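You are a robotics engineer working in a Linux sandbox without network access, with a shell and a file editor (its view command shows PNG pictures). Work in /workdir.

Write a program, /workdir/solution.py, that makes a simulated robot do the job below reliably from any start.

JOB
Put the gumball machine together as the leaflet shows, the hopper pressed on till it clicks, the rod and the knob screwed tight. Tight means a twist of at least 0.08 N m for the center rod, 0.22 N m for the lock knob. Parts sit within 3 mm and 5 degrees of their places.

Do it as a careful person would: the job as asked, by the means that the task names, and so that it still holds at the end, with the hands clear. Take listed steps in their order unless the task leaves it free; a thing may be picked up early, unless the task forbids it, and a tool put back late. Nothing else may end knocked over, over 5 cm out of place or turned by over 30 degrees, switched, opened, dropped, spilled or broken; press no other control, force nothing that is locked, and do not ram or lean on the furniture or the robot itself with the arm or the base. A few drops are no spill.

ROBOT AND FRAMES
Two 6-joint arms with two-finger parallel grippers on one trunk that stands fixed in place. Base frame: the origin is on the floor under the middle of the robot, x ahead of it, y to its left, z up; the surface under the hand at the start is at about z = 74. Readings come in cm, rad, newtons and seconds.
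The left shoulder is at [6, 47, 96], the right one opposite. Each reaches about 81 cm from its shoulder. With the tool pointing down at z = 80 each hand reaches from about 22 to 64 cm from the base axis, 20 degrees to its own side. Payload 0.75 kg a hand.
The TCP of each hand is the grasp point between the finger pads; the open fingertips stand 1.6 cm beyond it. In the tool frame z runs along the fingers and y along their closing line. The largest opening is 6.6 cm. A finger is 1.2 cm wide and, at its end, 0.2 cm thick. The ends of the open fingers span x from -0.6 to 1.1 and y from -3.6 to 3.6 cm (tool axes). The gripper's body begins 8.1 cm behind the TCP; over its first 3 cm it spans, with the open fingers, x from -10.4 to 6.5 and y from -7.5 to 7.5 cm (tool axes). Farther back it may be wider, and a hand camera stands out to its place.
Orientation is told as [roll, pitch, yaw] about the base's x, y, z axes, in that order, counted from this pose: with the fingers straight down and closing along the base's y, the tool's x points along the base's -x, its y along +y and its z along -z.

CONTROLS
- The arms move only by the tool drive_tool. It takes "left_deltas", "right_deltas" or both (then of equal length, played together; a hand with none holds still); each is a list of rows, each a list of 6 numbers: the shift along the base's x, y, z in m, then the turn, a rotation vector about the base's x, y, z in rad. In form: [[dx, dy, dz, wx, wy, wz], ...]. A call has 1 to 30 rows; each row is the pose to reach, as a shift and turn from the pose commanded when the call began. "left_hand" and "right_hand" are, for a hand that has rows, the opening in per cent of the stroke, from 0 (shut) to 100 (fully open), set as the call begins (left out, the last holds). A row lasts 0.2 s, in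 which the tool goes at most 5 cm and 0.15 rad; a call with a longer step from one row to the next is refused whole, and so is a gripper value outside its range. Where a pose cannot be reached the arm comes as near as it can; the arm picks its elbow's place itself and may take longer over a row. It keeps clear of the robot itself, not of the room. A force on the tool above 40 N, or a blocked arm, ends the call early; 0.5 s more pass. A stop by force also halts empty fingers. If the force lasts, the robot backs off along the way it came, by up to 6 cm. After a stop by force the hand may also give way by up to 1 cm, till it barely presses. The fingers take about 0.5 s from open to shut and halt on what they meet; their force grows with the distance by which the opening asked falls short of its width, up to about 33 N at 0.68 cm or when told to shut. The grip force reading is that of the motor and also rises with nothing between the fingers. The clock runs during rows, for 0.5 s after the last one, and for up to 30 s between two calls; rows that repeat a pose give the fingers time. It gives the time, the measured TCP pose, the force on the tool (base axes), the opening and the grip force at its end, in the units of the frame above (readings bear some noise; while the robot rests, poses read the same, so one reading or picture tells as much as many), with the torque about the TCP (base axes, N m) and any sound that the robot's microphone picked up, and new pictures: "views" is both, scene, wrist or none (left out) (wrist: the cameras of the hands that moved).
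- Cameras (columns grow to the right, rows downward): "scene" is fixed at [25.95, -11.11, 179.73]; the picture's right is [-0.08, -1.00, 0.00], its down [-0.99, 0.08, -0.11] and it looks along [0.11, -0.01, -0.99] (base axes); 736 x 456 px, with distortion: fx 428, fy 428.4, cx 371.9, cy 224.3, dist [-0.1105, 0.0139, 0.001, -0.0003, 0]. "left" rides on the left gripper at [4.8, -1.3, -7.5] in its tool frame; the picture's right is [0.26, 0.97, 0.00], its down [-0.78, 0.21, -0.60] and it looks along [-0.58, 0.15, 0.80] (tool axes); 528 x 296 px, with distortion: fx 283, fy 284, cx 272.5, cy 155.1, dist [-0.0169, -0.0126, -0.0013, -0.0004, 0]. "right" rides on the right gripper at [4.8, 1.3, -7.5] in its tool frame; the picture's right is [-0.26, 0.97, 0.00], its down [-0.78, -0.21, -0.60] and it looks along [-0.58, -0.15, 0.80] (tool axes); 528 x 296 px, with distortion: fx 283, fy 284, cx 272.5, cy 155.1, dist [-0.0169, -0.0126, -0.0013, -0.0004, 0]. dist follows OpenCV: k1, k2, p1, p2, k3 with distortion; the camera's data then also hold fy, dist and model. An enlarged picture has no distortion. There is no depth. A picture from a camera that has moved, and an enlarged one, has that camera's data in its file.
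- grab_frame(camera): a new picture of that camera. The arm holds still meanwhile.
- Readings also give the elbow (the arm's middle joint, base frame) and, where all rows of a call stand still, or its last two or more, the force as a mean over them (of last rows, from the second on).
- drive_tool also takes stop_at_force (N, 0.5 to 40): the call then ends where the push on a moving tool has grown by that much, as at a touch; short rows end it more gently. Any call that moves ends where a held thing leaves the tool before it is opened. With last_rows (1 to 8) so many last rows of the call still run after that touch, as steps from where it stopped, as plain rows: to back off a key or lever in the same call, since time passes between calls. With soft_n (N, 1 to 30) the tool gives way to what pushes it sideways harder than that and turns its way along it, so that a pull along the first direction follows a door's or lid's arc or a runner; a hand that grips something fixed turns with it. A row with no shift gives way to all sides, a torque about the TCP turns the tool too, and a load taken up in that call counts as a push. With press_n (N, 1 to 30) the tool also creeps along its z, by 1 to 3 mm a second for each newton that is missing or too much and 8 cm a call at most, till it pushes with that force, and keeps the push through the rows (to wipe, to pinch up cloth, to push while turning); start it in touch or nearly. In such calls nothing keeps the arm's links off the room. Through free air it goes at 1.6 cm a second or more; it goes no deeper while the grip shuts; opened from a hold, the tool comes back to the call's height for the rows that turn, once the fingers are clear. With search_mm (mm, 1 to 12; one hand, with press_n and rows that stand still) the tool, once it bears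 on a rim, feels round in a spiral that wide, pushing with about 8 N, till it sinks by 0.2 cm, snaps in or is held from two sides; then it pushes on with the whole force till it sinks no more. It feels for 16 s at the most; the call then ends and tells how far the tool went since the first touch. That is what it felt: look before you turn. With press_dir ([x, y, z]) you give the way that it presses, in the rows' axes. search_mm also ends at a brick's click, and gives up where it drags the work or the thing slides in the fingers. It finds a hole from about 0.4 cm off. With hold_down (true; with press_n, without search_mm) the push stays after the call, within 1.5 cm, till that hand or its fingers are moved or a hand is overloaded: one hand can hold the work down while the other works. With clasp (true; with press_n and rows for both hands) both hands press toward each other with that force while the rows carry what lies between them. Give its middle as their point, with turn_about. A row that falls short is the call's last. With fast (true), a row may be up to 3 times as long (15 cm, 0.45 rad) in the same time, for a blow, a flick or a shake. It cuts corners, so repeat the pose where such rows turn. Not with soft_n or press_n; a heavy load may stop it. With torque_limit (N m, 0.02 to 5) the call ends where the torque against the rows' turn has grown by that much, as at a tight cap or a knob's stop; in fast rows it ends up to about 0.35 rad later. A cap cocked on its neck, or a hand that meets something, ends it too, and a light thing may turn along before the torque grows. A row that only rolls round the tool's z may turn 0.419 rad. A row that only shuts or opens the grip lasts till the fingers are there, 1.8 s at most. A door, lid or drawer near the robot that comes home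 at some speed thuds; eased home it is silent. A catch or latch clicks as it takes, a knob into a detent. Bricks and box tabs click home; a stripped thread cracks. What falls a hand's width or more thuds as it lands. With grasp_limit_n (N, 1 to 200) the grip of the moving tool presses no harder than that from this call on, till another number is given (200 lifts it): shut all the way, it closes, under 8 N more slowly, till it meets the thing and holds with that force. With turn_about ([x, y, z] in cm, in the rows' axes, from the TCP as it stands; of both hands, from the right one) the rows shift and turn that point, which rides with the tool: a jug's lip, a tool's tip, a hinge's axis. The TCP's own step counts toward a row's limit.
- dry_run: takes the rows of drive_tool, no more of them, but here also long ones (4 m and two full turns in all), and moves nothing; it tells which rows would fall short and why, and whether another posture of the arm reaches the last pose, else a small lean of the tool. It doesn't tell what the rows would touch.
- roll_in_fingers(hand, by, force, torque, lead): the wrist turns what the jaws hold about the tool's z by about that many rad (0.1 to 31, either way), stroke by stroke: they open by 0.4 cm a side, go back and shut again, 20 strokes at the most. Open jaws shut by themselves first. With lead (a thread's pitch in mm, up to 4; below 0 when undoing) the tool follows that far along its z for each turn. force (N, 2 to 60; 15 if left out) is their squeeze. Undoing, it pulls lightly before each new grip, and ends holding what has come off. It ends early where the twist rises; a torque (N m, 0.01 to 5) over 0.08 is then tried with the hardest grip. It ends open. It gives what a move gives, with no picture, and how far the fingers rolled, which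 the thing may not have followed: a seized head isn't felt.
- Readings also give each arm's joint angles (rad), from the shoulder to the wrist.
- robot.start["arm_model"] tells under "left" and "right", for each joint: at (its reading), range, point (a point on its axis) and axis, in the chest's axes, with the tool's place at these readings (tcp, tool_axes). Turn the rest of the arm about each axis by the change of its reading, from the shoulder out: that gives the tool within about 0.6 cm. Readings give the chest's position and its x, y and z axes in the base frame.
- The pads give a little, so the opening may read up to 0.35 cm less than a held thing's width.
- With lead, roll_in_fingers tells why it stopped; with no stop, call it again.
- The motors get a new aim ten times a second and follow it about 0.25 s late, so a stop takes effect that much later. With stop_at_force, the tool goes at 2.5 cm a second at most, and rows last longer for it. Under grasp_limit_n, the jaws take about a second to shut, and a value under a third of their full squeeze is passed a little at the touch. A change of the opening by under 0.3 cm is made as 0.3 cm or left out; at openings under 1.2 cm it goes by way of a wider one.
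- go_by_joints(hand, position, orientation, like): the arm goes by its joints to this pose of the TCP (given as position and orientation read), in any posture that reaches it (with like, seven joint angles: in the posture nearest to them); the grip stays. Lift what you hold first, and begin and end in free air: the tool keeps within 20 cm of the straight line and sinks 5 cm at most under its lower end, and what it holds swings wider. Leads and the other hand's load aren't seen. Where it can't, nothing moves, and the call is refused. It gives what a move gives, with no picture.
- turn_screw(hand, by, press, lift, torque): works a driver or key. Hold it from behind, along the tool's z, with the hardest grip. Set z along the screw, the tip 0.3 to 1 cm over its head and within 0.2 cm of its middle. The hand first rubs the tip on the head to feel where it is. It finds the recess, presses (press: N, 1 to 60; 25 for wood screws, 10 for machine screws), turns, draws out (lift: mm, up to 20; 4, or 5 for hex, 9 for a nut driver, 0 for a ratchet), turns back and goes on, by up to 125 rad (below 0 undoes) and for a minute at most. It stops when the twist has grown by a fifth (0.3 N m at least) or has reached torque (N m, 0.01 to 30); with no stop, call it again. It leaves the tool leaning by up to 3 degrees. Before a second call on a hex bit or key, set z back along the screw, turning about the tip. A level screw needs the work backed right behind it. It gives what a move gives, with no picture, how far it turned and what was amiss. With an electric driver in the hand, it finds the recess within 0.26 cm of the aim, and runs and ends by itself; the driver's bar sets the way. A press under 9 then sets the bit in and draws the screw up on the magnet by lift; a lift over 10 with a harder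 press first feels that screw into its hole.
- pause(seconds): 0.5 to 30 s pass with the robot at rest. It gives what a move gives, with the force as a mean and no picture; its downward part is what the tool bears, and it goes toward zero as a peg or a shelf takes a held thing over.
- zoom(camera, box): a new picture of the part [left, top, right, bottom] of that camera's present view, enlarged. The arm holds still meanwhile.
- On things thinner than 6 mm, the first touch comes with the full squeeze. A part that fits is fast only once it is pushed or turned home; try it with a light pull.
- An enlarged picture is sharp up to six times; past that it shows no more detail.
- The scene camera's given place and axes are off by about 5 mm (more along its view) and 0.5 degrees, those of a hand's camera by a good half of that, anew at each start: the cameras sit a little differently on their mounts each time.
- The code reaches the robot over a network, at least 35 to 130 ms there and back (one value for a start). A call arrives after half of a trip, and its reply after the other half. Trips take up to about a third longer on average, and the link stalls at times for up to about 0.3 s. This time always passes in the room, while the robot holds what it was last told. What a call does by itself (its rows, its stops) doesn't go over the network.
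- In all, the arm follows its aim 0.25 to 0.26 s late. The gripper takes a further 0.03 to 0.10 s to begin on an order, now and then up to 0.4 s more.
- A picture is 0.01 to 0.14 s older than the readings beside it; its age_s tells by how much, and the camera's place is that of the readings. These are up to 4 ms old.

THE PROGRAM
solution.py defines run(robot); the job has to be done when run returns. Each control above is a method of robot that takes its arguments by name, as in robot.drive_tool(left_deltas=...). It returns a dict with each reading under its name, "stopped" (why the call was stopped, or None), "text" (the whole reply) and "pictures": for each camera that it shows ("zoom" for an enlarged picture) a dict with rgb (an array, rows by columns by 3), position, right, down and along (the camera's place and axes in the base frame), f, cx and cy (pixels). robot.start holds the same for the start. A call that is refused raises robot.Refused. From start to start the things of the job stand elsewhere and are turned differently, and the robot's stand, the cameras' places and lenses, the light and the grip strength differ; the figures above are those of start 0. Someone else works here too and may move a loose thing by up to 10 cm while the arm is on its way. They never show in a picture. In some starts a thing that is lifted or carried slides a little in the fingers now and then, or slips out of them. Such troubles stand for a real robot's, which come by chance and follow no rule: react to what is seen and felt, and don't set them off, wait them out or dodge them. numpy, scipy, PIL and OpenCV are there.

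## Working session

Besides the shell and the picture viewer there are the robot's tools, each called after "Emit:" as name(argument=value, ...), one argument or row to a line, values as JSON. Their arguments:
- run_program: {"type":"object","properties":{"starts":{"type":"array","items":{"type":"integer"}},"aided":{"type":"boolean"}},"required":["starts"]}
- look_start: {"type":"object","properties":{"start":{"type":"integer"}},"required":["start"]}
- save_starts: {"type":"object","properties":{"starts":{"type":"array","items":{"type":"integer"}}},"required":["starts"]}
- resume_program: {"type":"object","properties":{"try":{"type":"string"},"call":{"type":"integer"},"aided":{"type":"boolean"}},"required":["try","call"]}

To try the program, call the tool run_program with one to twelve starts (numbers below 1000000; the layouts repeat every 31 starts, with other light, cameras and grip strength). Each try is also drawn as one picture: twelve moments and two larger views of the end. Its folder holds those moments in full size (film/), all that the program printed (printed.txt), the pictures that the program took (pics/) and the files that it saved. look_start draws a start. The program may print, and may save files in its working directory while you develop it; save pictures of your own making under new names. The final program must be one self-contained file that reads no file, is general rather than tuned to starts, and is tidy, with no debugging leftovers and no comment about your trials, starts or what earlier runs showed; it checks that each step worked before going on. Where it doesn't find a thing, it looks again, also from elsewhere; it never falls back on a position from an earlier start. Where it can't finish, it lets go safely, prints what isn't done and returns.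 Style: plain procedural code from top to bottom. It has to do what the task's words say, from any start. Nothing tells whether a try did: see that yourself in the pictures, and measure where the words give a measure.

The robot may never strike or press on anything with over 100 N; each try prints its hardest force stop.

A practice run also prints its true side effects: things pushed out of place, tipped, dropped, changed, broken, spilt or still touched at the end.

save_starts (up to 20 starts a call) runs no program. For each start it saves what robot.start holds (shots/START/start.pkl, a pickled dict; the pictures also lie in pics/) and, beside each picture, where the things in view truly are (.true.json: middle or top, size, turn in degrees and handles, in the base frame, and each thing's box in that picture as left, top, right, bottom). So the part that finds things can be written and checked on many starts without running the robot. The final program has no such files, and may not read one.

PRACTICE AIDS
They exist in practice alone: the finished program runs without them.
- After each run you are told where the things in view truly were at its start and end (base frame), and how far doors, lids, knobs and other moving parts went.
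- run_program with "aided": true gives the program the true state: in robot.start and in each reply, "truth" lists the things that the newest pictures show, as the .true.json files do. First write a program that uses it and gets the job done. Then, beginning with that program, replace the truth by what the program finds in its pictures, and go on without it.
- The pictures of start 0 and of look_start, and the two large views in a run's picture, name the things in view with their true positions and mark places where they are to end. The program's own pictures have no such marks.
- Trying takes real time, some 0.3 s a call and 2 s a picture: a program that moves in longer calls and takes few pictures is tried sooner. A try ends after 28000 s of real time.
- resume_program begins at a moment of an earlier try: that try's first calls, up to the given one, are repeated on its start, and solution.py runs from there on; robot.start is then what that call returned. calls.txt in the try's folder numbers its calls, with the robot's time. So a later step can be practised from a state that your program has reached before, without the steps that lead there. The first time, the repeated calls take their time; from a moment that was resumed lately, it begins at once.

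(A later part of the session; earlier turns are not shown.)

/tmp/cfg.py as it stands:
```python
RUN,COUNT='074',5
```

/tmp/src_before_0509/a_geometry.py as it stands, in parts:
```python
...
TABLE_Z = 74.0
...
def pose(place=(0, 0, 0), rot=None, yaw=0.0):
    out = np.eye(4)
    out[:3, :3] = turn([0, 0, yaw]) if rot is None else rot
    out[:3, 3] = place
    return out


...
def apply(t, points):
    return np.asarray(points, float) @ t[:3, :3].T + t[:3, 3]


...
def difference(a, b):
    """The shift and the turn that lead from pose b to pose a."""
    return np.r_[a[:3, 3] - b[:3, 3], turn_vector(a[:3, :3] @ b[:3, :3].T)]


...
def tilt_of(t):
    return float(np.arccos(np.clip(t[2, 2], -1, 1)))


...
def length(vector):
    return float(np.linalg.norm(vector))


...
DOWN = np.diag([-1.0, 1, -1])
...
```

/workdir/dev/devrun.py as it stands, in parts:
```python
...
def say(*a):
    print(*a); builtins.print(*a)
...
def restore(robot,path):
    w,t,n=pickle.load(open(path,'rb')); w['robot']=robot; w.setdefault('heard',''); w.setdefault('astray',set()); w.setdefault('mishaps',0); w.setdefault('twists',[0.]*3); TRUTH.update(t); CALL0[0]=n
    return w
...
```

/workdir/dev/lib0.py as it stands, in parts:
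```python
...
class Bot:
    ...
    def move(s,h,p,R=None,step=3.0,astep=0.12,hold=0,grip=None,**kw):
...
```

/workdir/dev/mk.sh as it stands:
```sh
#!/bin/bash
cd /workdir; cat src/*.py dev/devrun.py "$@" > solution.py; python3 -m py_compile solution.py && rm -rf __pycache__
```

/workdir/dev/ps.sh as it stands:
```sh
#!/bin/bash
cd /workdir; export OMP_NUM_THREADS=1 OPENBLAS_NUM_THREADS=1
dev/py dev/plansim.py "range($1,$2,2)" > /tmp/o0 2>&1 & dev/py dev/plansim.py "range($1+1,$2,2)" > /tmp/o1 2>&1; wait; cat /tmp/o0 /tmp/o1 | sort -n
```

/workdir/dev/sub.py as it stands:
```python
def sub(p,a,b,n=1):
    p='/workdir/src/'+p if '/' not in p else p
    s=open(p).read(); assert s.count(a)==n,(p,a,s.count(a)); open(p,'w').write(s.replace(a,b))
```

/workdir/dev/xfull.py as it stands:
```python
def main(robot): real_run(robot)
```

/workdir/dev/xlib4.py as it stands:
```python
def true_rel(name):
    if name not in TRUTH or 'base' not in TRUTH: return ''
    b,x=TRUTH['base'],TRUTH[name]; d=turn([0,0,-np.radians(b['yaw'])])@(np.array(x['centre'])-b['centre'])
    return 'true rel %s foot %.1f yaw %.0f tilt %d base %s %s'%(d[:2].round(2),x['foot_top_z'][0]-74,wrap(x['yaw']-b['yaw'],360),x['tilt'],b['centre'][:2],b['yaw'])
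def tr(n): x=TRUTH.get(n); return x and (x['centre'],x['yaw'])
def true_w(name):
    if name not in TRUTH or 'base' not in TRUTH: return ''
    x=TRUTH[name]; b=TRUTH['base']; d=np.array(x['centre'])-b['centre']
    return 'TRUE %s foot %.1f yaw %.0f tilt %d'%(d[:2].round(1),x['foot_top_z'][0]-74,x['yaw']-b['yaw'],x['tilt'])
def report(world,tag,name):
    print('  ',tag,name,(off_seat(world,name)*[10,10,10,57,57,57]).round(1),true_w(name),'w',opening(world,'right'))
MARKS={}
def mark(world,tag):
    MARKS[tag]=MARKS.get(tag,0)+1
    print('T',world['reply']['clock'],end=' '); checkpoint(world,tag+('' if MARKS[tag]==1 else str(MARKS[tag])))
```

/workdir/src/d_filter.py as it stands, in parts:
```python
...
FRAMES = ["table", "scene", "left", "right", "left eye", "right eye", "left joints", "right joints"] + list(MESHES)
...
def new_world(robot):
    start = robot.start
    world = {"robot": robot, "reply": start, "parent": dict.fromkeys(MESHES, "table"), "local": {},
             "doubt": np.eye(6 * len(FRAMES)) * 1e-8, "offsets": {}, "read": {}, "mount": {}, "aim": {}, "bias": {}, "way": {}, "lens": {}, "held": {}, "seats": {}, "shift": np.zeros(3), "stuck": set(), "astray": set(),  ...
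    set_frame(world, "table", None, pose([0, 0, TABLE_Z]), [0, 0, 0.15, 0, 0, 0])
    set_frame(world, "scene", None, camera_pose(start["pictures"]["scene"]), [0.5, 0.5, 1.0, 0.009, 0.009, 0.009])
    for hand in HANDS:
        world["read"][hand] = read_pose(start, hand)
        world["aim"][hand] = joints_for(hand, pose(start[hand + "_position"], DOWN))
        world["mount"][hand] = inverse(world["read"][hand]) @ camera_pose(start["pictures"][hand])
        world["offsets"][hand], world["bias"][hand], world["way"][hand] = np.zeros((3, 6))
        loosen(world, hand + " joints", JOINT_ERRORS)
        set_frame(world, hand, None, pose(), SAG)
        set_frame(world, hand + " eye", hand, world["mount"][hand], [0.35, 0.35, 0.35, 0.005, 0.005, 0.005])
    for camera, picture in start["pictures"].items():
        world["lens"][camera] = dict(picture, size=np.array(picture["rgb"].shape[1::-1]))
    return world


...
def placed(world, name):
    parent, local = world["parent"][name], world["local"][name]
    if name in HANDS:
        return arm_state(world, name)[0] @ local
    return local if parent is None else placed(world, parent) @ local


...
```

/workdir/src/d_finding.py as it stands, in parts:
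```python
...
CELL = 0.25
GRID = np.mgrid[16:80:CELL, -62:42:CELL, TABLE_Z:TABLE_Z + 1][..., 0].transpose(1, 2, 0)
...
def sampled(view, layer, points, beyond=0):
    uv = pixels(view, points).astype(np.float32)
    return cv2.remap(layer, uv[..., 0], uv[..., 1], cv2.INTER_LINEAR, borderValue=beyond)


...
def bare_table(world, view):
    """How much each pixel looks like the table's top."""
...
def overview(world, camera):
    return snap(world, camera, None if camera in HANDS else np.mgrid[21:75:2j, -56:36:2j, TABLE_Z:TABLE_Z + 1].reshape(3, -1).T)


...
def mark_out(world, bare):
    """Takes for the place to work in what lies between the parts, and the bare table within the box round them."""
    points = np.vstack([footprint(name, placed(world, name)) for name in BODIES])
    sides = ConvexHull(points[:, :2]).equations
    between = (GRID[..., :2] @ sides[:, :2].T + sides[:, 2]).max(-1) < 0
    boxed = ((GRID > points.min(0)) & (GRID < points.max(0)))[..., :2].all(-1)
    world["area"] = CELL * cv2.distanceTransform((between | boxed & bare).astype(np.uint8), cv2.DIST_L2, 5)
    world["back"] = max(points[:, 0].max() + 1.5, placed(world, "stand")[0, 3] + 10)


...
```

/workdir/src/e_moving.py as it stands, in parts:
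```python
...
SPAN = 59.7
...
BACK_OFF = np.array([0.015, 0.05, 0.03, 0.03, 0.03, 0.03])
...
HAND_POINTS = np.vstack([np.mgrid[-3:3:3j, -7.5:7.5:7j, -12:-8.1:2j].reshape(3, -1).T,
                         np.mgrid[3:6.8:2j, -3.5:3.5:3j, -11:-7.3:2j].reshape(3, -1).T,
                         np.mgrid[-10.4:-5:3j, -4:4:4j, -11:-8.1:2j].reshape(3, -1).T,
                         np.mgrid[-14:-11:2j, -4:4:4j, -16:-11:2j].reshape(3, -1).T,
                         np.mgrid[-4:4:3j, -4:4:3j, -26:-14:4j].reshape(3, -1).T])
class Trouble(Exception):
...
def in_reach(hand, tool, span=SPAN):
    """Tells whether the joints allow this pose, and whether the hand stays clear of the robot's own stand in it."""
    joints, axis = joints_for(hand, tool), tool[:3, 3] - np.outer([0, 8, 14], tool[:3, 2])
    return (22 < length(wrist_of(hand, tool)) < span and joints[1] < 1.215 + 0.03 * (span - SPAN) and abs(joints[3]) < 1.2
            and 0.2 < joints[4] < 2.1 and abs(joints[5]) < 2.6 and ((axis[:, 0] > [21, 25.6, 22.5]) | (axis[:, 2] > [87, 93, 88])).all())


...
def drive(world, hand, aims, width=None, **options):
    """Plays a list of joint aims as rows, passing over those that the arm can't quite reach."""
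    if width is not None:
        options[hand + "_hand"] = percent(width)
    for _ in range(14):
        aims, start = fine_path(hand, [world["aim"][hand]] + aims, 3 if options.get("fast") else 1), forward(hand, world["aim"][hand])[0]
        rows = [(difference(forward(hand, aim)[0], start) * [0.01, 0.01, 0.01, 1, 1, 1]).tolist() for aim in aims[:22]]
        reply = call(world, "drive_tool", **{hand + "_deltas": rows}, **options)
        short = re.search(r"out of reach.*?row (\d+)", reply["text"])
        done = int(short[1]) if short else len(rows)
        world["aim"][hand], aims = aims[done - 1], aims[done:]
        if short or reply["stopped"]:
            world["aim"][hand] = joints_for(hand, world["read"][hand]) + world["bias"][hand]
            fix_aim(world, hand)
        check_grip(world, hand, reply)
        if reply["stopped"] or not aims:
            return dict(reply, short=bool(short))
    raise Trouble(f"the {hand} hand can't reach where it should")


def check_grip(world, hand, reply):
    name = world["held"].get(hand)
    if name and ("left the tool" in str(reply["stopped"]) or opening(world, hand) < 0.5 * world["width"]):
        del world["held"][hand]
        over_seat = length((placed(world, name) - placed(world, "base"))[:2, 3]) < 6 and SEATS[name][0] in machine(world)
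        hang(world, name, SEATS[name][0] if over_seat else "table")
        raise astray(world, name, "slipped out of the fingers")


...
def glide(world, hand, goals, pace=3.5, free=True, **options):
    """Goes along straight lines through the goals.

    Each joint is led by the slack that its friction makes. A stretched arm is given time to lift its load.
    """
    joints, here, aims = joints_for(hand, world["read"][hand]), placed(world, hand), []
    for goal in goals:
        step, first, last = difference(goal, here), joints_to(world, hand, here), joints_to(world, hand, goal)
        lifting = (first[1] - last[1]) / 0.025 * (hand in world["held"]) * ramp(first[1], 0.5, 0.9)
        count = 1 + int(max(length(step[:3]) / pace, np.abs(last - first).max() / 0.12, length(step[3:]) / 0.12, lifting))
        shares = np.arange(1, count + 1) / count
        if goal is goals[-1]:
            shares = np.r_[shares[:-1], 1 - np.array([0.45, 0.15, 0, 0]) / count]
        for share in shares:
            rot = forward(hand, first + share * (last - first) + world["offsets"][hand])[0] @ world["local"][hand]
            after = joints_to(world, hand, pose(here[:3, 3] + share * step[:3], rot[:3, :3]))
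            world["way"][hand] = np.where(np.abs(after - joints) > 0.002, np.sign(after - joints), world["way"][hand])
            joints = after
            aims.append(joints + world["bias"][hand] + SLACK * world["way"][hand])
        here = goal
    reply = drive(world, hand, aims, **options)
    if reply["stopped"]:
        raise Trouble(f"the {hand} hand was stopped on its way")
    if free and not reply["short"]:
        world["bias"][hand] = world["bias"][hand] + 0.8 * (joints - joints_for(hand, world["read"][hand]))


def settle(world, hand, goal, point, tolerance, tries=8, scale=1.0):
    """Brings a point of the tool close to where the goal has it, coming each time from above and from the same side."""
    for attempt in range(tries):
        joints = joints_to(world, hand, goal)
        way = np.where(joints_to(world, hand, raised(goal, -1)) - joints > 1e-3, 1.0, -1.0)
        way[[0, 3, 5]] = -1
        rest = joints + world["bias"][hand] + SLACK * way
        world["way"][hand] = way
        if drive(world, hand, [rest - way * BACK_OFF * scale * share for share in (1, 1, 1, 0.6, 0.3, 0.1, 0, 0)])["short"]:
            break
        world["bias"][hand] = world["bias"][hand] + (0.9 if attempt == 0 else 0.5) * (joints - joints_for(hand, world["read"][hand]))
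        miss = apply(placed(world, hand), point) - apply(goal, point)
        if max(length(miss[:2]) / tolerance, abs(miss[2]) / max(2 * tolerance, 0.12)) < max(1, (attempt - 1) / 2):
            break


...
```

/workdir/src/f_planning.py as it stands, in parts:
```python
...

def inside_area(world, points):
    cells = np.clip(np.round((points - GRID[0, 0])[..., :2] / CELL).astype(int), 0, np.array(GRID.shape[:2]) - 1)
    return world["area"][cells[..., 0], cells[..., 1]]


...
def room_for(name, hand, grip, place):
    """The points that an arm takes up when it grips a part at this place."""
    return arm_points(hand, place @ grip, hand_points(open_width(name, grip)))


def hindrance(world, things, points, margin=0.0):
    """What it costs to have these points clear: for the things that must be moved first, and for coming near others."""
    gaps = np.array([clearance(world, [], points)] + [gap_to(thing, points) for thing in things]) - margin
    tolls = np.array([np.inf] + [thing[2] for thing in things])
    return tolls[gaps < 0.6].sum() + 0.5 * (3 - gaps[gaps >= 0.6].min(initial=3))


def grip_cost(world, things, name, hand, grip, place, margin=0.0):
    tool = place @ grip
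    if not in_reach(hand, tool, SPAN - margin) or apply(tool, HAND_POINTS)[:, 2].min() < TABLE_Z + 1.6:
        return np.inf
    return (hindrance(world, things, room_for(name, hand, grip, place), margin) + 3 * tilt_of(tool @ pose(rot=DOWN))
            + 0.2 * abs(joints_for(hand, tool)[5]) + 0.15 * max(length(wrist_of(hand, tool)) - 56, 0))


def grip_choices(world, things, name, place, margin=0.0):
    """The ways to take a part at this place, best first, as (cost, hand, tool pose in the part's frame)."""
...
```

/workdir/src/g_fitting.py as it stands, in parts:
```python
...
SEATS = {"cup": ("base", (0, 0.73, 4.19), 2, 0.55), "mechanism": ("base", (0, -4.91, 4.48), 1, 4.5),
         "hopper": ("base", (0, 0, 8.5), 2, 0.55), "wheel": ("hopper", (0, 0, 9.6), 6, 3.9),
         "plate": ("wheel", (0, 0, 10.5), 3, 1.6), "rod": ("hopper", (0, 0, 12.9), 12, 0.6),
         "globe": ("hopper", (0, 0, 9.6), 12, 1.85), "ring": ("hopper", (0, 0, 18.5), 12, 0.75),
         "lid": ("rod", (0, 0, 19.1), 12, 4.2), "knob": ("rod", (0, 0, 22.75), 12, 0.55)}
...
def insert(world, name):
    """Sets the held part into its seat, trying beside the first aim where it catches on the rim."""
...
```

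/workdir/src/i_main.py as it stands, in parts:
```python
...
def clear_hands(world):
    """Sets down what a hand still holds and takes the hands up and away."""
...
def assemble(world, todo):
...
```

```bash
cd /workdir; dev/py - <<'E'
import sys; sys.path.insert(0,'dev')
from sub import sub
sub('d_finding.py','''    """Takes for the place to work in what lies between the parts, and the bare table within the box round them."""''',
'''    """Takes for the place to work in what lies between the parts, and the bare table within the box round them.

    Where there is neither a part nor bare table, other things may stand.
    """''')
sub('d_finding.py','''    world["back"] = max(points[:, 0].max() + 1.5,''','''    world["clutter"] = cv2.dilate(cv2.erode((~between & ~bare).astype(np.uint8), np.ones((9, 9))), np.ones((21, 21)))
    world["back"] = max(points[:, 0].max() + 1.5,''')
sub('f_planning.py','''def inside_area(world, points):
    cells = np.clip(np.round((points - GRID[0, 0])[..., :2] / CELL).astype(int), 0, np.array(GRID.shape[:2]) - 1)
    return world["area"][cells[..., 0], cells[..., 1]]
''','''def on_map(layer, points):
    cells = np.clip(np.round((points - GRID[0, 0])[..., :2] / CELL).astype(int), 0, np.array(GRID.shape[:2]) - 1)
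    return layer[cells[..., 0], cells[..., 1]]
''')
sub('f_planning.py','inside_area(world, ','on_map(world["area"], ',2)
sub('f_planning.py','''    tool = place @ grip
    if not in_reach(hand, tool, SPAN - margin) or apply(tool, HAND_POINTS)[:, 2].min() < TABLE_Z + 1.6:
        return np.inf
    return (hindrance(world, things, room_for(name, hand, grip, place), margin) + 3 * tilt_of(tool @ pose(rot=DOWN))
''','''    tool = place @ grip
    body = apply(tool, HAND_POINTS)
    if not in_reach(hand, tool, SPAN - margin) or body[:, 2].min() < TABLE_Z + 1.6:
        return np.inf
    risky = (on_map(world["clutter"], body[body[:, 2] < TABLE_Z + 7]).any()
             or any(length(difference(tool, bump) * [1, 1, 0.5, 15, 15, 15]) < 8 for bump in world["bumps"]))
    return (hindrance(world, things, room_for(name, hand, grip, place), margin) + 3 * tilt_of(tool @ pose(rot=DOWN)) + 15 * risky
''')
sub('e_moving.py','''        if short or reply["stopped"]:
''','''        if "force" in str(reply["stopped"]):
            world["bumps"].append(placed(world, hand))
            world["bias"][hand] = np.zeros(6)
        if short or reply["stopped"]:
''')
sub('e_moving.py','''        if drive(world, hand, [rest - way * BACK_OFF * scale * share for share in (1, 1, 1, 0.6, 0.3, 0.1, 0, 0)])["short"]:
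            break
''','''        if move(world, hand, [rest - way * BACK_OFF * scale * share for share in (1, 1, 1, 0.6, 0.3, 0.1, 0, 0)])["short"]:
            break
''')
sub('e_moving.py','''    reply = drive(world, hand, aims, **options)
    if reply["stopped"]:
        raise Trouble(f"the {hand} hand was stopped on its way")
    if free and not reply["short"]:
''','''    if not move(world, hand, aims, **options)["short"] and free:
''')
sub('e_moving.py','''def check_grip(world, hand, reply):''','''def move(world, hand, aims, **options):
    reply = drive(world, hand, aims, **options)
    if reply["stopped"]:
        raise Trouble(f"the {hand} hand was stopped on its way")
    return reply


def check_grip(world, hand, reply):''')
sub('d_filter.py','''             "doubt": np.eye(6 * len(FRAMES)) * 1e-8, "offsets": {}, "read": {}, "mount": {}, "aim": {}, "bias": {}, "way": {}, "lens": {}, "held": {}, "seats": {}, "shift": np.zeros(3), "stuck": set(), "astray": set(), "mishaps": 0, "back": np.inf, "heard": "", "idle twists": [], "twists": [0.0] * 3}
''','''             "doubt": np.eye(6 * len(FRAMES)) * 1e-8, "offsets": {}, "read": {}, "mount": {}, "lens": {},
             "aim": {}, "bias": {}, "way": {}, "held": {}, "seats": {}, "shift": np.zeros(3), "back": np.inf,
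             "stuck": set(), "astray": set(), "bumps": [], "mishaps": 0, "heard": "", "idle twists": [], "twists": [0.0] * 3}
''')
E
grep -n "def restore" -A14 dev/devrun.py; grep -h "stopped" runs/07[0-9]_start*/dbg.txt runs/06[2-9]_start*/dbg.txt | sed 's/#[0-9]* //; s/row [0-9]*//; s/[0-9]* N//' | cut -c1-140 | sort | uniq -c
```

```text
55:def restore(robot,path):
56-    w,t,n=pickle.load(open(path,'rb')); w['robot']=robot; w.setdefault('heard',''); w.setdefault('astray',set()); w.setdefault('mishaps',0); w.setdefault('twists',[0.]*3); TRUTH.update(t); CALL0[0]=n
57-    return w
58-def rel(world,name,seat):
59-    return (difference(inverse(placed(world,'base'))@placed(world,name),seat)*[10,10,10,57,57,57]).round(1)
60-def true_rel(name):
61-    if name not in TRUTH or 'base' not in TRUTH: return ''
62-    b,x=TRUTH['base'],TRUTH[name]; d=turn([0,0,-np.radians(b['yaw'])])@(np.array(x['centre'])-b['centre'])
63-    return 'true rel %s foot %.1f yaw %.0f tilt %d base %s %s'%(d[:2].round(2),x['foot_top_z'][0]-74,wrap(x['yaw']-b['yaw'],360),x['tilt'],b['centre'][:2],b['yaw'])
      4    drive_tool: heard: thud | stopped in  (right hand): the held thing left the tool; the commanded pose is now the measured one
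      1    drive_tool: stopped in  (right hand): the force on the tool passed its limit at  (the readings are from after the stop); the commanded po
      9    drive_tool: stopped in  (right hand): the held thing left the tool; the commanded pose is now the measured one
```

```bash
cd /workdir; cat > dev/x22.py <<'E'
import glob
def find_cp(robot,pattern):
    c=robot.start['clock']
    for f in glob.glob(pattern):
        w=pickle.load(open(f,'rb'))[0]
        if abs(w['reply']['clock']-c)<3 and length(np.array(w['reply']['right_position'])-robot.start['right_position'])<.3 and f.count('_')==2: return f
    raise Exception('no cp')
def main(robot):
    f=find_cp(robot,'/workdir/runs/%s_start*/cp_*.pkl'%RUN); name=f.split('cp_')[1][:-4].rstrip('0123456789')
    world=restore(robot,f); names=list(SEATS); k=names.index(name)
    if 'clutter' not in world:
        world['bumps']=[]; clear_hands(world); view=overview(world,'scene'); bare=sampled(view,bare_table(world,view),GRID)>.5
        world["clutter"] = cv2.dilate(cv2.erode((~(world['area']>0) & ~bare).astype(np.uint8), np.ones((9, 9))), np.ones((21, 21)))
        cv2.imwrite('clutter.png',np.dstack([world['clutter']*200,bare*200,(world['area']>0)*200]).astype(np.uint8)[::-1,::-1])
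    assemble(world,names[k:k+COUNT]); clear_hands(world); say(world['heard'][-20:])
E
echo "RUN,COUNT='074',5" > /tmp/cfg.py; dev/mk.sh dev/xlib4.py dev/x22.py /tmp/cfg.py; (dev/ps.sh 0 31 > /tmp/ps.txt 2>&1 &) ; nproc
```

```text
2
```

Emit:
resume_program(
  try="074_start117",
  call=858,
  aided=true,
)

```text
start 117: the program ran to its end; ended at 2174 s after 374 calls; force stops 0; side effects: none; picture: runs/082_start117/film.png
truly, at the start (base frame, cm): machine base middle [41.3, -11.7, 78.5], turned 5.0 degrees; coin cup middle [33.0, -25.0, 75.9], turned 119.0 degrees; coin mechanism middle [44.0, 16.9, 76.2], turned -133.0 degrees; candy wheel middle [28.9, 19.7, 75.2], turned 30.0 degrees; brush plate middle [55.5, 18.6, 74.8], turned 90.0 degrees; globe middle [53.8, -37.1, 78.8], turned 161.0 degrees; sealing ring middle [49.2, 2.1, 74.6], turned 179.0 degrees; machine lid middle [34.0, -37.9, 75.5], turned 13.0 degrees; hopper middle [34.8, 3.7, 76.5], turned -105.0 degrees; center rod middle [53.3, -17.5, 79.9], turned 90.0 degrees; lock knob middle [27.6, -13.5, 75.0], turned -3.0 degrees
truly, at the end (base frame, cm): machine base middle [40.8, -12.2, 78.5], turned 7.0 degrees; coin mechanism middle [41.6, -17.3, 80.6], turned 7.0 degrees; candy wheel middle [40.8, -12.2, 84.9], turned 13.0 degrees; brush plate middle [40.8, -12.4, 85.3], turned 1.0 degrees; globe middle [40.9, -12.1, 88.4], turned 174.0 degrees; sealing ring middle [40.9, -12.2, 93.1], turned -174.0 degrees; machine lid middle [40.8, -12.2, 94.6], turned 23.0 degrees; hopper middle [40.8, -12.2, 85.0], turned -173.0 degrees; center rod middle [40.8, -12.2, 91.8], turned -173.0 degrees; lock knob middle [40.8, -12.2, 97.2], turned -177.0 degrees;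 green lead middle [31.0, -56.5, 74.3]; green plug middle [41.7, -61.7, 74.6], turned -90.0 degrees; green plug middle [41.7, -51.3, 74.6], turned -90.0 degrees; blue plug middle [41.8, -68.3, 74.6], turned -90.0 degrees; green tray middle [46.6, 54.5, 75.4], turned -90.0 degrees; price flag middle [63.8, 60.0, 78.8], turned -90.0 degrees
snapthud
```

```bash
cd /workdir; grep -E "relay|fetch|trying again|Stopped|put together|pop|thud|stuck|Traceback|body" runs/082_start117/dbg.txt | cut -c1-150 | uniq -c | head -30; cat /tmp/ps.txt
```

```text
      1    relay knob 83.9 right [ 57.25 -38.25] 152
      1    relay knob 46.2 right [ 43.07 -38.83] 143
      1    relay knob 25.8 right [ 32.75 -37.27] 90
      1    fetch knob 2.0 53
      1 snapthud
0 Sr3/0 (68) me>l0 ho~19 wh>l47 wh~28 pl>l0 pl~10 kn~36 (68) [ 40. -13.] 15s
1 wh>r0 Sr13/0 (60) me>l0 ho~19 pl>l0 kn>l19 (68) [ 43. -17.] 24s
2 Sr8/0 cu>r0 (60) me>l0 ho~36 pl>l36 kn>r28 (60) [ 46. -16.] 20s
3 Sr10/0 (68) wh>r47 ho~28 wh~28 pl>l19 kn~28 (51) [ 45. -21.] 13s
4 Sr6/0 cu>l0 (68) me>l0 ho~19 wh>l0 pl~28 kn~36 (68) [ 40. -12.] 18s
5 ri>r0 Sl23/9 cu>l0 (42) me>l0 ho>l0 wh>l47 wh~28 pl>l28 ro~19 kn>l0 kn~10 (51) [ 36. -11.] 26s
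6 Sr7/0 (68) me>l0 ho>l0 wh>l10 pl>l10 ro~10 kn~10 (68) [ 41. -14.] 15s
7 Sr12/0 (34) me>r28 wh>l51 ho~19 pl>l19 pl~19 ri~10 (34) [34. -7.] 18s
8 Sr3/0 (51) me>l0 wh>r43 ho~28 wh~10 pl>l10 kn~36 (60) [ 45. -18.] 17s
9 ri>r0 Sr15/0 Sr2/0 cu>r19 (42) me>l0 ho>l0 ho~10 pl~10 ro~10 (42) [ 35. -16.] 27s
10 Sr4/0 (60) me>r19 ho~19 pl>l36 (60) [ 44. -19.] 14s
11 cu>r10 me>l0 Sl27/35 Sr7/0 (60) ho>l0 pl>l0 ro~28 kn~19 (68) [ 44. -18.] 33s
12 Sr2/0 (60) me>l0 ho>l19 wh~36 pl~19 (60) [ 44. -16.] 20s
13 wh>r0 Sr8/9 cu>l0 (51) me>l0 pl~36 kn~43 (60) [ 45. -16.] 26s
14 ri>r0 Sr8/0 (60) me>l19 ho~19 wh~19 pl~10 (68) [ 43. -18.] 20s
15 kn>r0 Sr21/0 cu>l0 (51) me>l0 ho>l0 wh~43 pl~36 (51) [ 43. -23.] 26s
16 ri>r10 Sr26/18 cu>l28 (42) me>l0 ho>l0 wh>l47 pl>l19 ro~19 (51) [ 37. -18.] 19s
17 Sr6/0 cu>l0 (51) me>l0 ho~36 wh~19 pl>l19 kn>l19 (60) [ 38. -15.] 18s
18 Sr10/0 cu>l0 (51) me>l0 ho>l0 ro>r10 wh~36 pl>l28 (60) [ 41. -20.] 22s
19 Sr5/0 (60) me>r0 ho~28 wh>l36 pl~28 (60) [ 42. -12.] 14s
20 (60) me>l0 ho~19 wh~36 pl>l19 (68) [ 41. -13.] 10s
21 ri>r0 Sr13/0 cu>l0 (51) me>l0 ho~43 wh~28 pl>l19 ro~10 kn>l28 (68) [ 40. -15.] 20s
22 Sr16/0 cu>l0 (51) me>l0 ho>l0 wh~19 pl>l28 (60) [ 40. -18.] 21s
23 ri>r0 Sr9/0 cu>l0 (60) ho~36 wh~43 pl>l0 ro~10 kn~36 (68) [ 41. -16.] 22s
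24 Sr4/0 (60) me>l0 wh~36 pl>l0 ri~36 (68) [ 42. -16.] 16s
25 ri>r10 Sr12/0 cu>r19 (51) ho>l28 wh~10 pl>l28 ro~19 kn>l10 (60) [ 43. -20.] 20s
26 Sr6/0 (25) me>l0 ho~10 pl>l19 (34) [ 30. -16.] 17s
27 ri>r0 Sr8/0 cu>l0 (60) me>l0 ho~28 wh>l0 wh~19 ro~10 kn>l28 (68) [ 42. -12.] 24s
28 ri>r0 Sl18/9 Sr9/0 cu>l0 (60) me>l0 ho~28 wh>l19 pl>l0 kn>r28 (60) [ 39. -14.] 28s
29 kn>r10 Sr23/0 cu>l0 (42) me>l10 ho>l0 wh~19 pl>l28 ro~10 (42) [ 35. -17.] 24s
30 li>r28 kn>r0 Sr31/9 cu>l0 (42) ho>l0 wh~51 ro>r10 pl~28 li~28 (42) [ 44. -28.] 23s
```

View /workdir/runs/082_start117/clutter.png

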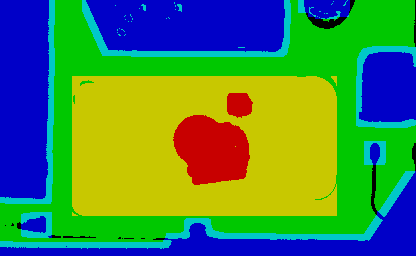

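```bash
cd /workdir; dev/mk.sh dev/xlib4.py dev/xfull.py
```

```text
(no output)
```

Emit:
run_program(
  starts=[119,139,144,104,34,201,202,203,204,205,206,207],
  aided=true,
)

```text
start 119: the program ran to its end; ended at 2157 s after 1227 calls; force stops 0; side effects: none; picture: runs/083_start119/film.png
truly, at the start (base frame, cm): machine base middle [34.0, -11.7, 78.5], turned 173.0 degrees; coin cup middle [53.4, -10.6, 75.9], turned -97.0 degrees; coin mechanism middle [33.6, 13.6, 76.2], turned 169.0 degrees; candy wheel middle [57.5, -19.3, 75.2], turned -176.0 degrees; brush plate middle [56.7, 10.6, 74.8], turned 133.0 degrees; globe middle [44.5, -42.7, 78.8], turned -62.0 degrees; sealing ring middle [41.9, -26.2, 74.6], turned 16.0 degrees; machine lid middle [27.6, -33.6, 75.5], turned 176.0 degrees; hopper middle [37.8, 3.5, 76.5], turned -83.0 degrees; center rod middle [53.3, -27.5, 79.9], turned 90.0 degrees; lock knob middle [46.6, -13.5, 75.0], turned -178.0 degrees
truly, at the end (base frame, cm): machine base middle [29.2, -12.5, 78.5], turned 171.0 degrees; coin cup middle [29.1, -13.2, 80.1], turned -9.0 degrees; coin mechanism middle [30.0, -7.5, 80.7], turned 171.0 degrees; candy wheel middle [29.2, -12.5, 84.9], turned 111.0 degrees; brush plate middle [29.5, -12.6, 85.3], turned 49.0 degrees; globe middle [29.2, -12.4, 88.4], turned -34.0 degrees; sealing ring middle [29.3, -12.4, 93.1], turned 9.0 degrees; machine lid middle [29.3, -12.5, 94.6], turned 164.0 degrees; hopper middle [29.2, -12.5, 85.0], turned 171.0 degrees; center rod middle [29.2, -12.5, 91.8], turned 51.0 degrees; lock knob middle [29.2, -12.5, 97.2], turned 68.0 degrees; green tray middle [46.6, 44.5, 75.4], turned -90.0 degrees; green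 plug middle [41.8, -61.3, 74.6], turned -90.0 degrees; price flag middle [63.8, 50.0, 78.8], turned -90.0 degrees

start 139: the program ran to its end; ended at 2033 s after 1147 calls; force stops 0; side effects: none; picture: runs/083_start139/film.png
truly, at the start (base frame, cm): machine base middle [43.1, -2.2, 78.5], turned -91.0 degrees; coin cup middle [30.3, 13.2, 75.9], turned -75.0 degrees; coin mechanism middle [53.2, 23.9, 76.2], turned -67.0 degrees; candy wheel middle [48.6, 12.0, 75.2], turned -124.0 degrees; brush plate middle [56.9, 1.0, 74.8], turned 140.0 degrees; globe middle [58.4, -30.3, 78.8], turned -39.0 degrees; sealing ring middle [28.4, -6.3, 74.6], turned -106.0 degrees; machine lid middle [30.3, -36.6, 75.5], turned -32.0 degrees; hopper middle [38.3, 25.6, 76.5], turned -9.0 degrees; center rod middle [53.3, -12.5, 79.9], turned 90.0 degrees; lock knob middle [46.0, -30.9, 75.0], turned 118.0 degrees
truly, at the end (base frame, cm): machine base middle [38.4, -18.8, 78.5], turned -91.0 degrees; coin cup middle [39.2, -18.8, 80.1], turned -91.0 degrees; coin mechanism middle [33.3, -18.7, 80.7], turned -91.0 degrees; candy wheel middle [38.4, -18.7, 84.9], turned -111.0 degrees; brush plate middle [38.5, -18.4, 85.3], turned 146.0 degrees; globe middle [38.5, -18.7, 88.4], turned -72.0 degrees; sealing ring middle [38.4, -18.7, 93.1], turned -108.0 degrees; machine lid middle [38.4, -18.8, 94.6], turned -32.0 degrees; hopper middle [38.4, -18.8, 85.0], turned -92.0 degrees; center rod middle [38.4, -18.8, 91.8], turned 43.0 degrees; lock knob middle [38.4, -18.8, 97.2], turned 104.0 degrees; green plug middle [41.8, -46.3, 74.6], turned -90.0 degrees; green tray middle [46.6, 59.5, 75.4], turned -90.0 degrees; green lead middle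 [31.1, -51.5, 74.3]; green plug middle [41.8, -56.7, 74.6], turned -90.0 degrees; price flag middle [63.8, 54.0, 78.8], turned -90.0 degrees

start 144: the program ran to its end; ended at 1939 s after 1127 calls; force stops 0; side effects: none; picture: runs/083_start144/film.png
truly, at the start (base frame, cm): machine base middle [41.1, -13.1, 78.5], turned -89.0 degrees; coin cup middle [28.2, -15.3, 75.9], turned 9.0 degrees; coin mechanism middle [31.1, 17.7, 76.2], turned -166.0 degrees; candy wheel middle [50.5, 7.1, 75.2], turned 113.0 degrees; brush plate middle [57.5, 17.8, 74.8], turned 61.0 degrees; globe middle [55.7, -34.3, 78.8], turned -151.0 degrees; sealing ring middle [36.0, -27.5, 74.6], turned -7.0 degrees; machine lid middle [36.8, -41.9, 75.5], turned 64.0 degrees; hopper middle [55.6, -7.9, 76.5], turned -169.0 degrees; center rod middle [53.3, -22.5, 79.9], turned 90.0 degrees; lock knob middle [32.9, 2.7, 75.0], turned 15.0 degrees; gumball machine leaflet middle [76.9, -8.7, 87.3], turned -91.0 degrees
truly, at the end (base frame, cm): machine base middle [38.8, -14.7, 78.5], turned -92.0 degrees; coin mechanism middle [33.7, -14.6, 80.7], turned -92.0 degrees; candy wheel middle [38.8, -14.7, 84.9], turned 87.0 degrees; brush plate middle [39.0, -15.0, 85.3], turned 26.0 degrees; globe middle [38.9, -14.7, 88.4], turned -152.0 degrees; sealing ring middle [39.0, -14.8, 93.1], turned -8.0 degrees; machine lid middle [38.9, -14.7, 94.6], turned 96.0 degrees; hopper middle [38.8, -14.7, 85.0], turned 88.0 degrees; center rod middle [38.8, -14.7, 91.8], turned 175.0 degrees; lock knob middle [38.8, -14.7, 97.2], turned -124.0 degrees; green tray middle [46.6, 49.5, 75.4], turned -90.0 degrees; green plug middle [41.7, -56.3, 74.6], turned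 -90.0 degrees; green lead middle [31.0, -61.5, 74.3]; price flag middle [63.8, 55.0, 78.8], turned -90.0 degrees

start 104: the program ran to its end; ended at 2160 s after 1238 calls; force stops 0; side effects: none; picture: runs/083_start104/film.png
truly, at the start (base frame, cm): machine base middle [50.5, 14.8, 78.5], turned -102.0 degrees; coin cup middle [51.2, -2.6, 75.9], turned 115.0 degrees; coin mechanism middle [42.3, 0.6, 76.2], turned -80.0 degrees; candy wheel middle [27.7, 7.1, 75.2], turned 23.0 degrees; brush plate middle [51.1, 30.0, 74.8], turned -34.0 degrees; globe middle [58.4, -27.7, 78.8], turned -49.0 degrees; sealing ring middle [30.1, -14.4, 74.6], turned 129.0 degrees; machine lid middle [35.6, -33.4, 75.5], turned 22.0 degrees; hopper middle [34.7, 22.9, 76.5], turned 6.0 degrees; center rod middle [58.3, -7.5, 79.9], turned 90.0 degrees; lock knob middle [39.0, 9.1, 75.0], turned -87.0 degrees; green plug middle [46.7, -41.3, 74.6], turned -90.0 degrees
truly, at the end (base frame, cm): machine base middle [41.8, -17.7, 78.5], turned -103.0 degrees; coin cup middle [42.5, -17.9, 80.1], turned 77.0 degrees; coin mechanism middle [36.8, -16.6, 80.7], turned -103.0 degrees; candy wheel middle [41.8, -17.7, 84.9], turned -43.0 degrees; brush plate middle [41.6, -17.7, 85.3], turned -106.0 degrees; globe middle [41.8, -17.8, 88.4], turned -65.0 degrees; sealing ring middle [41.8, -17.7, 93.1], turned 86.0 degrees; machine lid middle [41.8, -17.7, 94.6], turned 41.0 degrees; hopper middle [41.8, -17.7, 85.0], turned -103.0 degrees; center rod middle [41.8, -17.7, 91.8], turned 33.0 degrees; lock knob middle [41.8, -17.7, 97.2], turned -172.0 degrees; green lead middle [36.0, -46.5, 74.3]; blue plug middle [46.8, -58.3, 74.6], turned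 -90.0 degrees; green tray middle [51.6, 64.5, 75.4], turned -90.0 degrees; green plug middle [46.7, -51.7, 74.6], turned -90.0 degrees; green plug middle [46.7, -41.3, 74.6], turned -90.0 degrees

start 34: the program ran to its end; ended at 2247 s after 1307 calls; force stops 0; side effects: none; picture: runs/083_start34/film.png
truly, at the start (base frame, cm): machine base middle [48.0, -11.4, 78.5], turned 25.0 degrees; coin cup middle [32.9, -10.3, 75.9], turned 50.0 degrees; coin mechanism middle [31.7, 3.6, 76.2], turned -15.0 degrees; candy wheel middle [63.4, -1.6, 75.2], turned 83.0 degrees; brush plate middle [60.6, 12.7, 74.8], turned 21.0 degrees; globe middle [57.5, -39.5, 78.8], turned 2.0 degrees; sealing ring middle [35.2, -28.7, 74.6], turned 126.0 degrees; machine lid middle [42.7, -45.9, 75.5], turned -1.0 degrees; hopper middle [46.8, 5.8, 76.5], turned 70.0 degrees; center rod middle [58.3, -27.5, 79.9], turned 90.0 degrees; lock knob middle [63.6, -17.0, 75.0], turned -56.0 degrees
truly, at the end (base frame, cm): machine base middle [45.3, -22.3, 78.5], turned 28.0 degrees; coin mechanism middle [47.7, -26.9, 80.6], turned 29.0 degrees; candy wheel middle [45.3, -22.3, 84.9], turned 10.0 degrees; brush plate middle [45.0, -22.3, 85.3], turned -94.0 degrees; globe middle [45.3, -22.3, 88.4], turned 34.0 degrees; sealing ring middle [45.4, -22.4, 93.1], turned 35.0 degrees; machine lid middle [45.4, -22.4, 94.6], turned 28.0 degrees; hopper middle [45.3, -22.3, 85.0], turned 28.0 degrees; center rod middle [45.3, -22.3, 91.8], turned 58.0 degrees; lock knob middle [45.3, -22.3, 97.2], turned 138.0 degrees; green lead middle [36.0, -66.5, 74.3]; green tray middle [51.6, 44.5, 75.4], turned -90.0 degrees

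start 201: the program ran to its end; ended at 2017 s after 1145 calls; force stops 0; side effects: none; picture: runs/083_start201/film.png
truly, at the start (base frame, cm): machine base middle [43.1, -2.2, 78.5], turned -91.0 degrees; coin cup middle [30.3, 13.2, 75.9], turned -75.0 degrees; coin mechanism middle [53.2, 23.9, 76.2], turned -67.0 degrees; candy wheel middle [48.6, 12.0, 75.2], turned -124.0 degrees; brush plate middle [56.9, 1.0, 74.8], turned 140.0 degrees; globe middle [58.4, -30.3, 78.8], turned -39.0 degrees; sealing ring middle [28.4, -6.3, 74.6], turned -106.0 degrees; machine lid middle [30.3, -36.6, 75.5], turned -32.0 degrees; hopper middle [38.3, 25.6, 76.5], turned -9.0 degrees; center rod middle [53.3, -12.5, 79.9], turned 90.0 degrees; lock knob middle [46.0, -30.9, 75.0], turned 118.0 degrees; gumball machine leaflet middle [74.3, 8.4, 87.3], turned -90.0 degrees
truly, at the end (base frame, cm): machine base middle [38.2, -19.7, 78.5], turned -93.0 degrees; coin mechanism middle [33.1, -19.4, 80.7], turned -93.0 degrees; candy wheel middle [38.3, -19.7, 84.9], turned -115.0 degrees; brush plate middle [38.5, -19.6, 85.3], turned 144.0 degrees; globe middle [38.3, -19.7, 88.4], turned -74.0 degrees; sealing ring middle [38.3, -19.8, 93.1], turned -110.0 degrees; machine lid middle [38.2, -19.8, 94.6], turned -10.0 degrees; hopper middle [38.2, -19.7, 85.0], turned -93.0 degrees; center rod middle [38.2, -19.7, 91.8], turned 42.0 degrees; lock knob middle [38.2, -19.7, 97.2], turned 113.0 degrees; green lead middle [31.1, -51.5, 74.3]; green plug middle [41.8, -56.7, 74.6], turned -90.0 degrees; blue plug middle [41.8, -63.3, 74.6], turned -90.0 degrees; green plug middle [41.8, -46.3, 74.6], turned -90.0 degrees; green tray middle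 [46.6, 59.5, 75.4], turned -90.0 degrees; price flag middle [63.8, 54.0, 78.8], turned -90.0 degrees

start 202: the program ran to its end; ended at 2117 s after 1223 calls; force stops 0; side effects: none; picture: runs/083_start202/film.png
truly, at the start (base frame, cm): machine base middle [45.2, 5.5, 78.5], turned 111.0 degrees; coin cup middle [63.1, 10.4, 75.9], turned -146.0 degrees; coin mechanism middle [31.7, 25.8, 76.2], turned 109.0 degrees; candy wheel middle [61.4, -0.8, 75.2], turned -82.0 degrees; brush plate middle [64.9, 25.1, 74.8], turned 65.0 degrees; globe middle [63.8, -23.8, 78.8], turned -61.0 degrees; sealing ring middle [37.2, -16.0, 74.6], turned 21.0 degrees; machine lid middle [38.4, -33.8, 75.5], turned 19.0 degrees; hopper middle [46.0, 23.3, 76.5], turned 63.0 degrees; center rod middle [58.3, -12.5, 79.9], turned 90.0 degrees; lock knob middle [28.4, 4.5, 75.0], turned -46.0 degrees; blue plug middle [46.8, -63.3, 74.6], turned -90.0 degrees; green plug middle [46.7, -56.7, 74.6], turned -90.0 degrees; green lead middle [36.0, -51.5, 74.3]; green plug middle [46.7, -46.3, 74.6], turned -90.0 degrees
truly, at the end (base frame, cm): machine base middle [34.2, -16.7, 78.5], turned 110.0 degrees; candy wheel middle [34.3, -16.7, 84.9], turned -130.0 degrees; brush plate middle [34.3, -17.0, 85.3], turned -12.0 degrees; globe middle [34.4, -16.8, 88.4], turned 20.0 degrees; sealing ring middle [34.4, -16.7, 93.1], turned 43.0 degrees; machine lid middle [34.4, -16.7, 94.6], turned 11.0 degrees; hopper middle [34.2, -16.7, 85.0], turned -70.0 degrees; center rod middle [34.2, -16.7, 91.8], turned 110.0 degrees; lock knob middle [34.2, -16.7, 97.2], turned -133.0 degrees; green lead middle [36.0, -51.5, 74.3]; green plug middle [46.7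, -56.7, 74.6], turned -90.0 degrees; blue plug middle [46.8, -63.3, 74.6], turned -90.0 degrees; green plug middle [46.7, -46.3, 74.6], turned -90.0 degrees; green tray middle [51.6, 59.5, 75.4], turned -90.0 degrees

start 203: the program ran to its end; ended at 1882 s after 1099 calls; force stops 0; side effects: none; picture: runs/083_start203/film.png
truly, at the start (base frame, cm): machine base middle [40.9, -9.0, 78.5], turned -105.0 degrees; coin cup middle [46.1, 23.5, 75.9], turned 33.0 degrees; coin mechanism middle [33.7, 24.2, 76.2], turned -16.0 degrees; candy wheel middle [57.2, -8.5, 75.2], turned 137.0 degrees; brush plate middle [58.0, 14.1, 74.8], turned -88.0 degrees; globe middle [47.6, -32.0, 78.8], turned 175.0 degrees; sealing ring middle [29.6, 7.7, 74.6], turned -7.0 degrees; machine lid middle [30.9, -33.7, 75.5], turned -12.0 degrees; hopper middle [45.4, 11.1, 76.5], turned 169.0 degrees; center rod middle [53.3, -17.5, 79.9], turned 90.0 degrees; lock knob middle [54.8, 6.4, 75.0], turned 2.0 degrees
truly, at the end (base frame, cm): machine base middle [37.3, -16.4, 78.5], turned -108.0 degrees; coin cup middle [38.1, -16.7, 80.1], turned -108.0 degrees; coin mechanism middle [32.5, -14.9, 80.7], turned -108.0 degrees; brush plate middle [37.6, -16.4, 85.3], turned 130.0 degrees; globe middle [37.4, -16.5, 88.4], turned -171.0 degrees; sealing ring middle [37.5, -16.6, 93.1], turned -117.0 degrees; machine lid middle [37.5, -16.5, 94.6], turned -8.0 degrees; hopper middle [37.3, -16.4, 85.0], turned 72.0 degrees; center rod middle [37.3, -16.4, 91.8], turned 42.0 degrees; lock knob middle [37.3, -16.4, 97.2], turned -93.0 degrees; green lead middle [31.1, -56.5, 74.3]; green plug middle [41.8, -61.7, 74.6], turned -90.0 degrees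; green plug middle [41.8, -51.3, 74.6], turned -90.0 degrees; blue plug middle [41.8, -68.3, 74.6], turned -90.0 degrees; green tray middle [46.6, 54.5, 75.4], turned -90.0 degrees; price flag middle [63.8, 60.0, 78.8], turned -90.0 degrees

start 204: the program ran to its end; ended at 2265 s after 1291 calls; force stops 0; side effects: none; picture: runs/083_start204/film.png
truly, at the start (base frame, cm): machine base middle [45.9, -12.1, 78.5], turned 147.0 degrees; coin cup middle [41.7, 6.1, 75.9], turned 9.0 degrees; coin mechanism middle [40.5, 14.6, 76.2], turned -156.0 degrees; candy wheel middle [64.3, -7.0, 75.2], turned -119.0 degrees; brush plate middle [67.5, 23.5, 74.8], turned 55.0 degrees; globe middle [51.3, -30.2, 78.8], turned 161.0 degrees; sealing ring middle [29.3, -15.8, 74.6], turned 46.0 degrees; machine lid middle [34.8, -40.9, 75.5], turned 54.0 degrees; hopper middle [53.5, 15.8, 76.5], turned 0.0 degrees; center rod middle [58.3, -17.5, 79.9], turned 90.0 degrees; lock knob middle [31.4, 2.7, 75.0], turned -176.0 degrees; blue plug middle [46.8, -68.3, 74.6], turned -90.0 degrees; green lead middle [36.0, -56.5, 74.3]; green plug middle [46.7, -61.7, 74.6], turned -90.0 degrees; green plug middle [46.7, -51.3, 74.6], turned -90.0 degrees
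truly, at the end (base frame, cm): machine base middle [40.8, -20.4, 78.5], turned 149.0 degrees; coin cup middle [40.4, -21.1, 80.1], turned -31.0 degrees; coin mechanism middle [43.4, -16.1, 80.7], turned 149.0 degrees; candy wheel middle [40.7, -20.5, 84.9], turned -149.0 degrees; brush plate middle [40.5, -20.6, 85.3], turned -93.0 degrees; globe middle [40.8, -20.4, 88.4], turned 159.0 degrees; sealing ring middle [40.8, -20.5, 93.1], turned 13.0 degrees; machine lid middle [40.9, -20.5, 94.6], turned 51.0 degrees; hopper middle [40.8, -20.4, 85.0], turned -31.0 degrees; lock knob middle [40.8, -20.4, 97.2], turned 54.0 degrees; green lead middle [36.0, -56.5, 74.3]; green plug middle [46.7, -61.7, 74.6], turned -90.0 degrees; green plug middle [46.7, -51.3, 74.6], turned -90.0 degrees; blue plug middle [46.8, -68.3, 74.6], turned -90.0 degrees; green tray middle [51.6, 54.5, 75.4], turned -90.0 degrees

start 205: the program ran to its end; ended at 1821 s after 1039 calls; force stops 0; side effects: none; picture: runs/083_start205/film.png
truly, at the start (base frame, cm): machine base middle [46.7, -10.5, 78.5], turned 173.0 degrees; coin cup middle [31.7, -0.7, 75.9], turned 87.0 degrees; coin mechanism middle [31.8, -12.7, 76.2], turned 98.0 degrees; candy wheel middle [64.7, 8.2, 75.2], turned 70.0 degrees; brush plate middle [62.8, -8.8, 74.8], turned -133.0 degrees; globe middle [62.8, -38.6, 78.8], turned 70.0 degrees; sealing ring middle [31.3, -24.2, 74.6], turned -134.0 degrees; machine lid middle [40.6, -37.9, 75.5], turned -70.0 degrees; hopper middle [46.4, 8.2, 76.5], turned -110.0 degrees; center rod middle [58.3, -22.5, 79.9], turned 90.0 degrees; lock knob middle [45.1, -27.5, 75.0], turned -102.0 degrees
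truly, at the end (base frame, cm): machine base middle [42.9, -13.2, 78.5], turned 172.0 degrees; coin mechanism middle [43.7, -8.2, 80.7], turned 172.0 degrees; candy wheel middle [43.0, -13.3, 84.9], turned -68.0 degrees; brush plate middle [43.1, -13.1, 85.3], turned 170.0 degrees; globe middle [43.0, -13.3, 88.4], turned 125.0 degrees; sealing ring middle [43.0, -13.3, 93.1], turned -112.0 degrees; machine lid middle [43.0, -13.3, 94.6], turned -45.0 degrees; hopper middle [42.9, -13.2, 85.0], turned 172.0 degrees; center rod middle [42.9, -13.2, 91.8], turned 112.0 degrees; lock knob middle [42.9, -13.2, 97.2], turned -39.0 degrees; green lead middle [36.1, -61.5, 74.3]; green plug middle [46.8, -56.3, 74.6], turned -90.0 degrees; green plug middle [46.8, -66.7, 74.6], turned -90.0 degrees; blue plug middle [46.8, -73.3, 74.6], turned -90.0 degrees; green tray middle [51.6, 49.5, 75.4], turned -90.0 degrees

start 206: the program ran to its end; ended at 1919 s after 1100 calls; force stops 0; side effects: none; picture: runs/083_start206/film.png
truly, at the start (base frame, cm): machine base middle [41.1, -13.1, 78.5], turned -89.0 degrees; coin cup middle [28.2, -15.3, 75.9], turned 9.0 degrees; coin mechanism middle [31.1, 17.7, 76.2], turned -166.0 degrees; candy wheel middle [50.5, 7.1, 75.2], turned 113.0 degrees; brush plate middle [57.5, 17.8, 74.8], turned 61.0 degrees; globe middle [55.7, -34.3, 78.8], turned -151.0 degrees; sealing ring middle [36.0, -27.5, 74.6], turned -7.0 degrees; machine lid middle [36.8, -41.9, 75.5], turned 64.0 degrees; hopper middle [55.6, -7.9, 76.5], turned -169.0 degrees; center rod middle [53.3, -22.5, 79.9], turned 90.0 degrees; lock knob middle [32.9, 2.7, 75.0], turned 15.0 degrees; green tray middle [46.6, 49.5, 75.4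], turned -90.0 degrees; price flag middle [63.8, 44.0, 78.8], turned -90.0 degrees
truly, at the end (base frame, cm): machine base middle [39.2, -15.1, 78.5], turned -92.0 degrees; coin mechanism middle [34.1, -15.0, 80.7], turned -92.0 degrees; candy wheel middle [39.3, -15.1, 84.9], turned 88.0 degrees; brush plate middle [39.4, -15.3, 85.3], turned 26.0 degrees; globe middle [39.2, -15.1, 88.4], turned -153.0 degrees; sealing ring middle [39.2, -15.1, 93.1], turned 51.0 degrees; machine lid middle [39.2, -15.1, 94.6], turned 96.0 degrees; hopper middle [39.2, -15.1, 85.0], turned 88.0 degrees; center rod middle [39.2, -15.1, 91.8], turned 178.0 degrees; lock knob middle [39.2, -15.1, 97.2], turned -121.0 degrees; green lead middle [31.0, -61.5, 74.3]; green plug middle [41.7, -56.3, 74.6], turned -90.0 degrees; green plug middle [41.7, -66.7, 74.6], turned -90.0 degrees; green tray middle [46.6, 49.5, 75.4], turned -90.0 degrees; blue plug middle [41.8, -73.3, 74.6], turned -90.0 degrees; price flag middle [63.8, 55.0, 78.8], turned -90.0 degrees

start 207: the program ran to its end; ended at 2247 s after 1235 calls; force stops 0; side effects: none; picture: runs/083_start207/film.png
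truly, at the start (base frame, cm): machine base middle [41.5, -2.3, 78.5], turned 109.0 degrees; coin cup middle [45.5, 25.2, 75.9], turned -16.0 degrees; coin mechanism middle [31.0, 18.2, 76.2], turned -1.0 degrees; candy wheel middle [59.5, -6.3, 75.2], turned -123.0 degrees; brush plate middle [62.6, 21.5, 74.8], turned 74.0 degrees; globe middle [60.8, -30.9, 78.8], turned 169.0 degrees; sealing ring middle [33.3, -17.2, 74.6], turned 89.0 degrees; machine lid middle [42.4, -32.1, 75.5], turned -143.0 degrees; hopper middle [43.5, 13.8, 76.5], turned -79.0 degrees; center rod middle [58.3, -17.5, 79.9], turned 90.0 degrees; lock knob middle [63.8, 10.1, 75.0], turned -34.0 degrees; green tray middle [51.6, 54.5, 75.4], turned -90.0 degrees
truly, at the end (base frame, cm): machine base middle [40.2, -13.4, 78.5], turned 111.0 degrees; coin cup middle [39.5, -13.7, 80.1], turned -69.0 degrees; brush plate middle [40.3, -13.6, 85.3], turned -12.0 degrees; globe middle [40.3, -13.4, 88.4], turned -105.0 degrees; sealing ring middle [40.2, -13.4, 93.1], turned 52.0 degrees; machine lid middle [40.2, -13.5, 94.6], turned -151.0 degrees; hopper middle [40.2, -13.4, 85.0], turned -69.0 degrees; center rod middle [40.2, -13.4, 91.8], turned 111.0 degrees; lock knob middle [40.2, -13.4, 97.2], turned -174.0 degrees; green lead middle [36.0, -56.5, 74.3]; green plug middle [46.7, -61.7, 74.6], turned -90.0 degrees; green plug middle [46.7, -51.3, 74.6], turned -90.0 degrees; blue plug middle [46.8, -68.3, 74.6], turned -90.0 degrees; green tray middle [51.6, 54.5, 75.4], turned -90.0 degrees
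```

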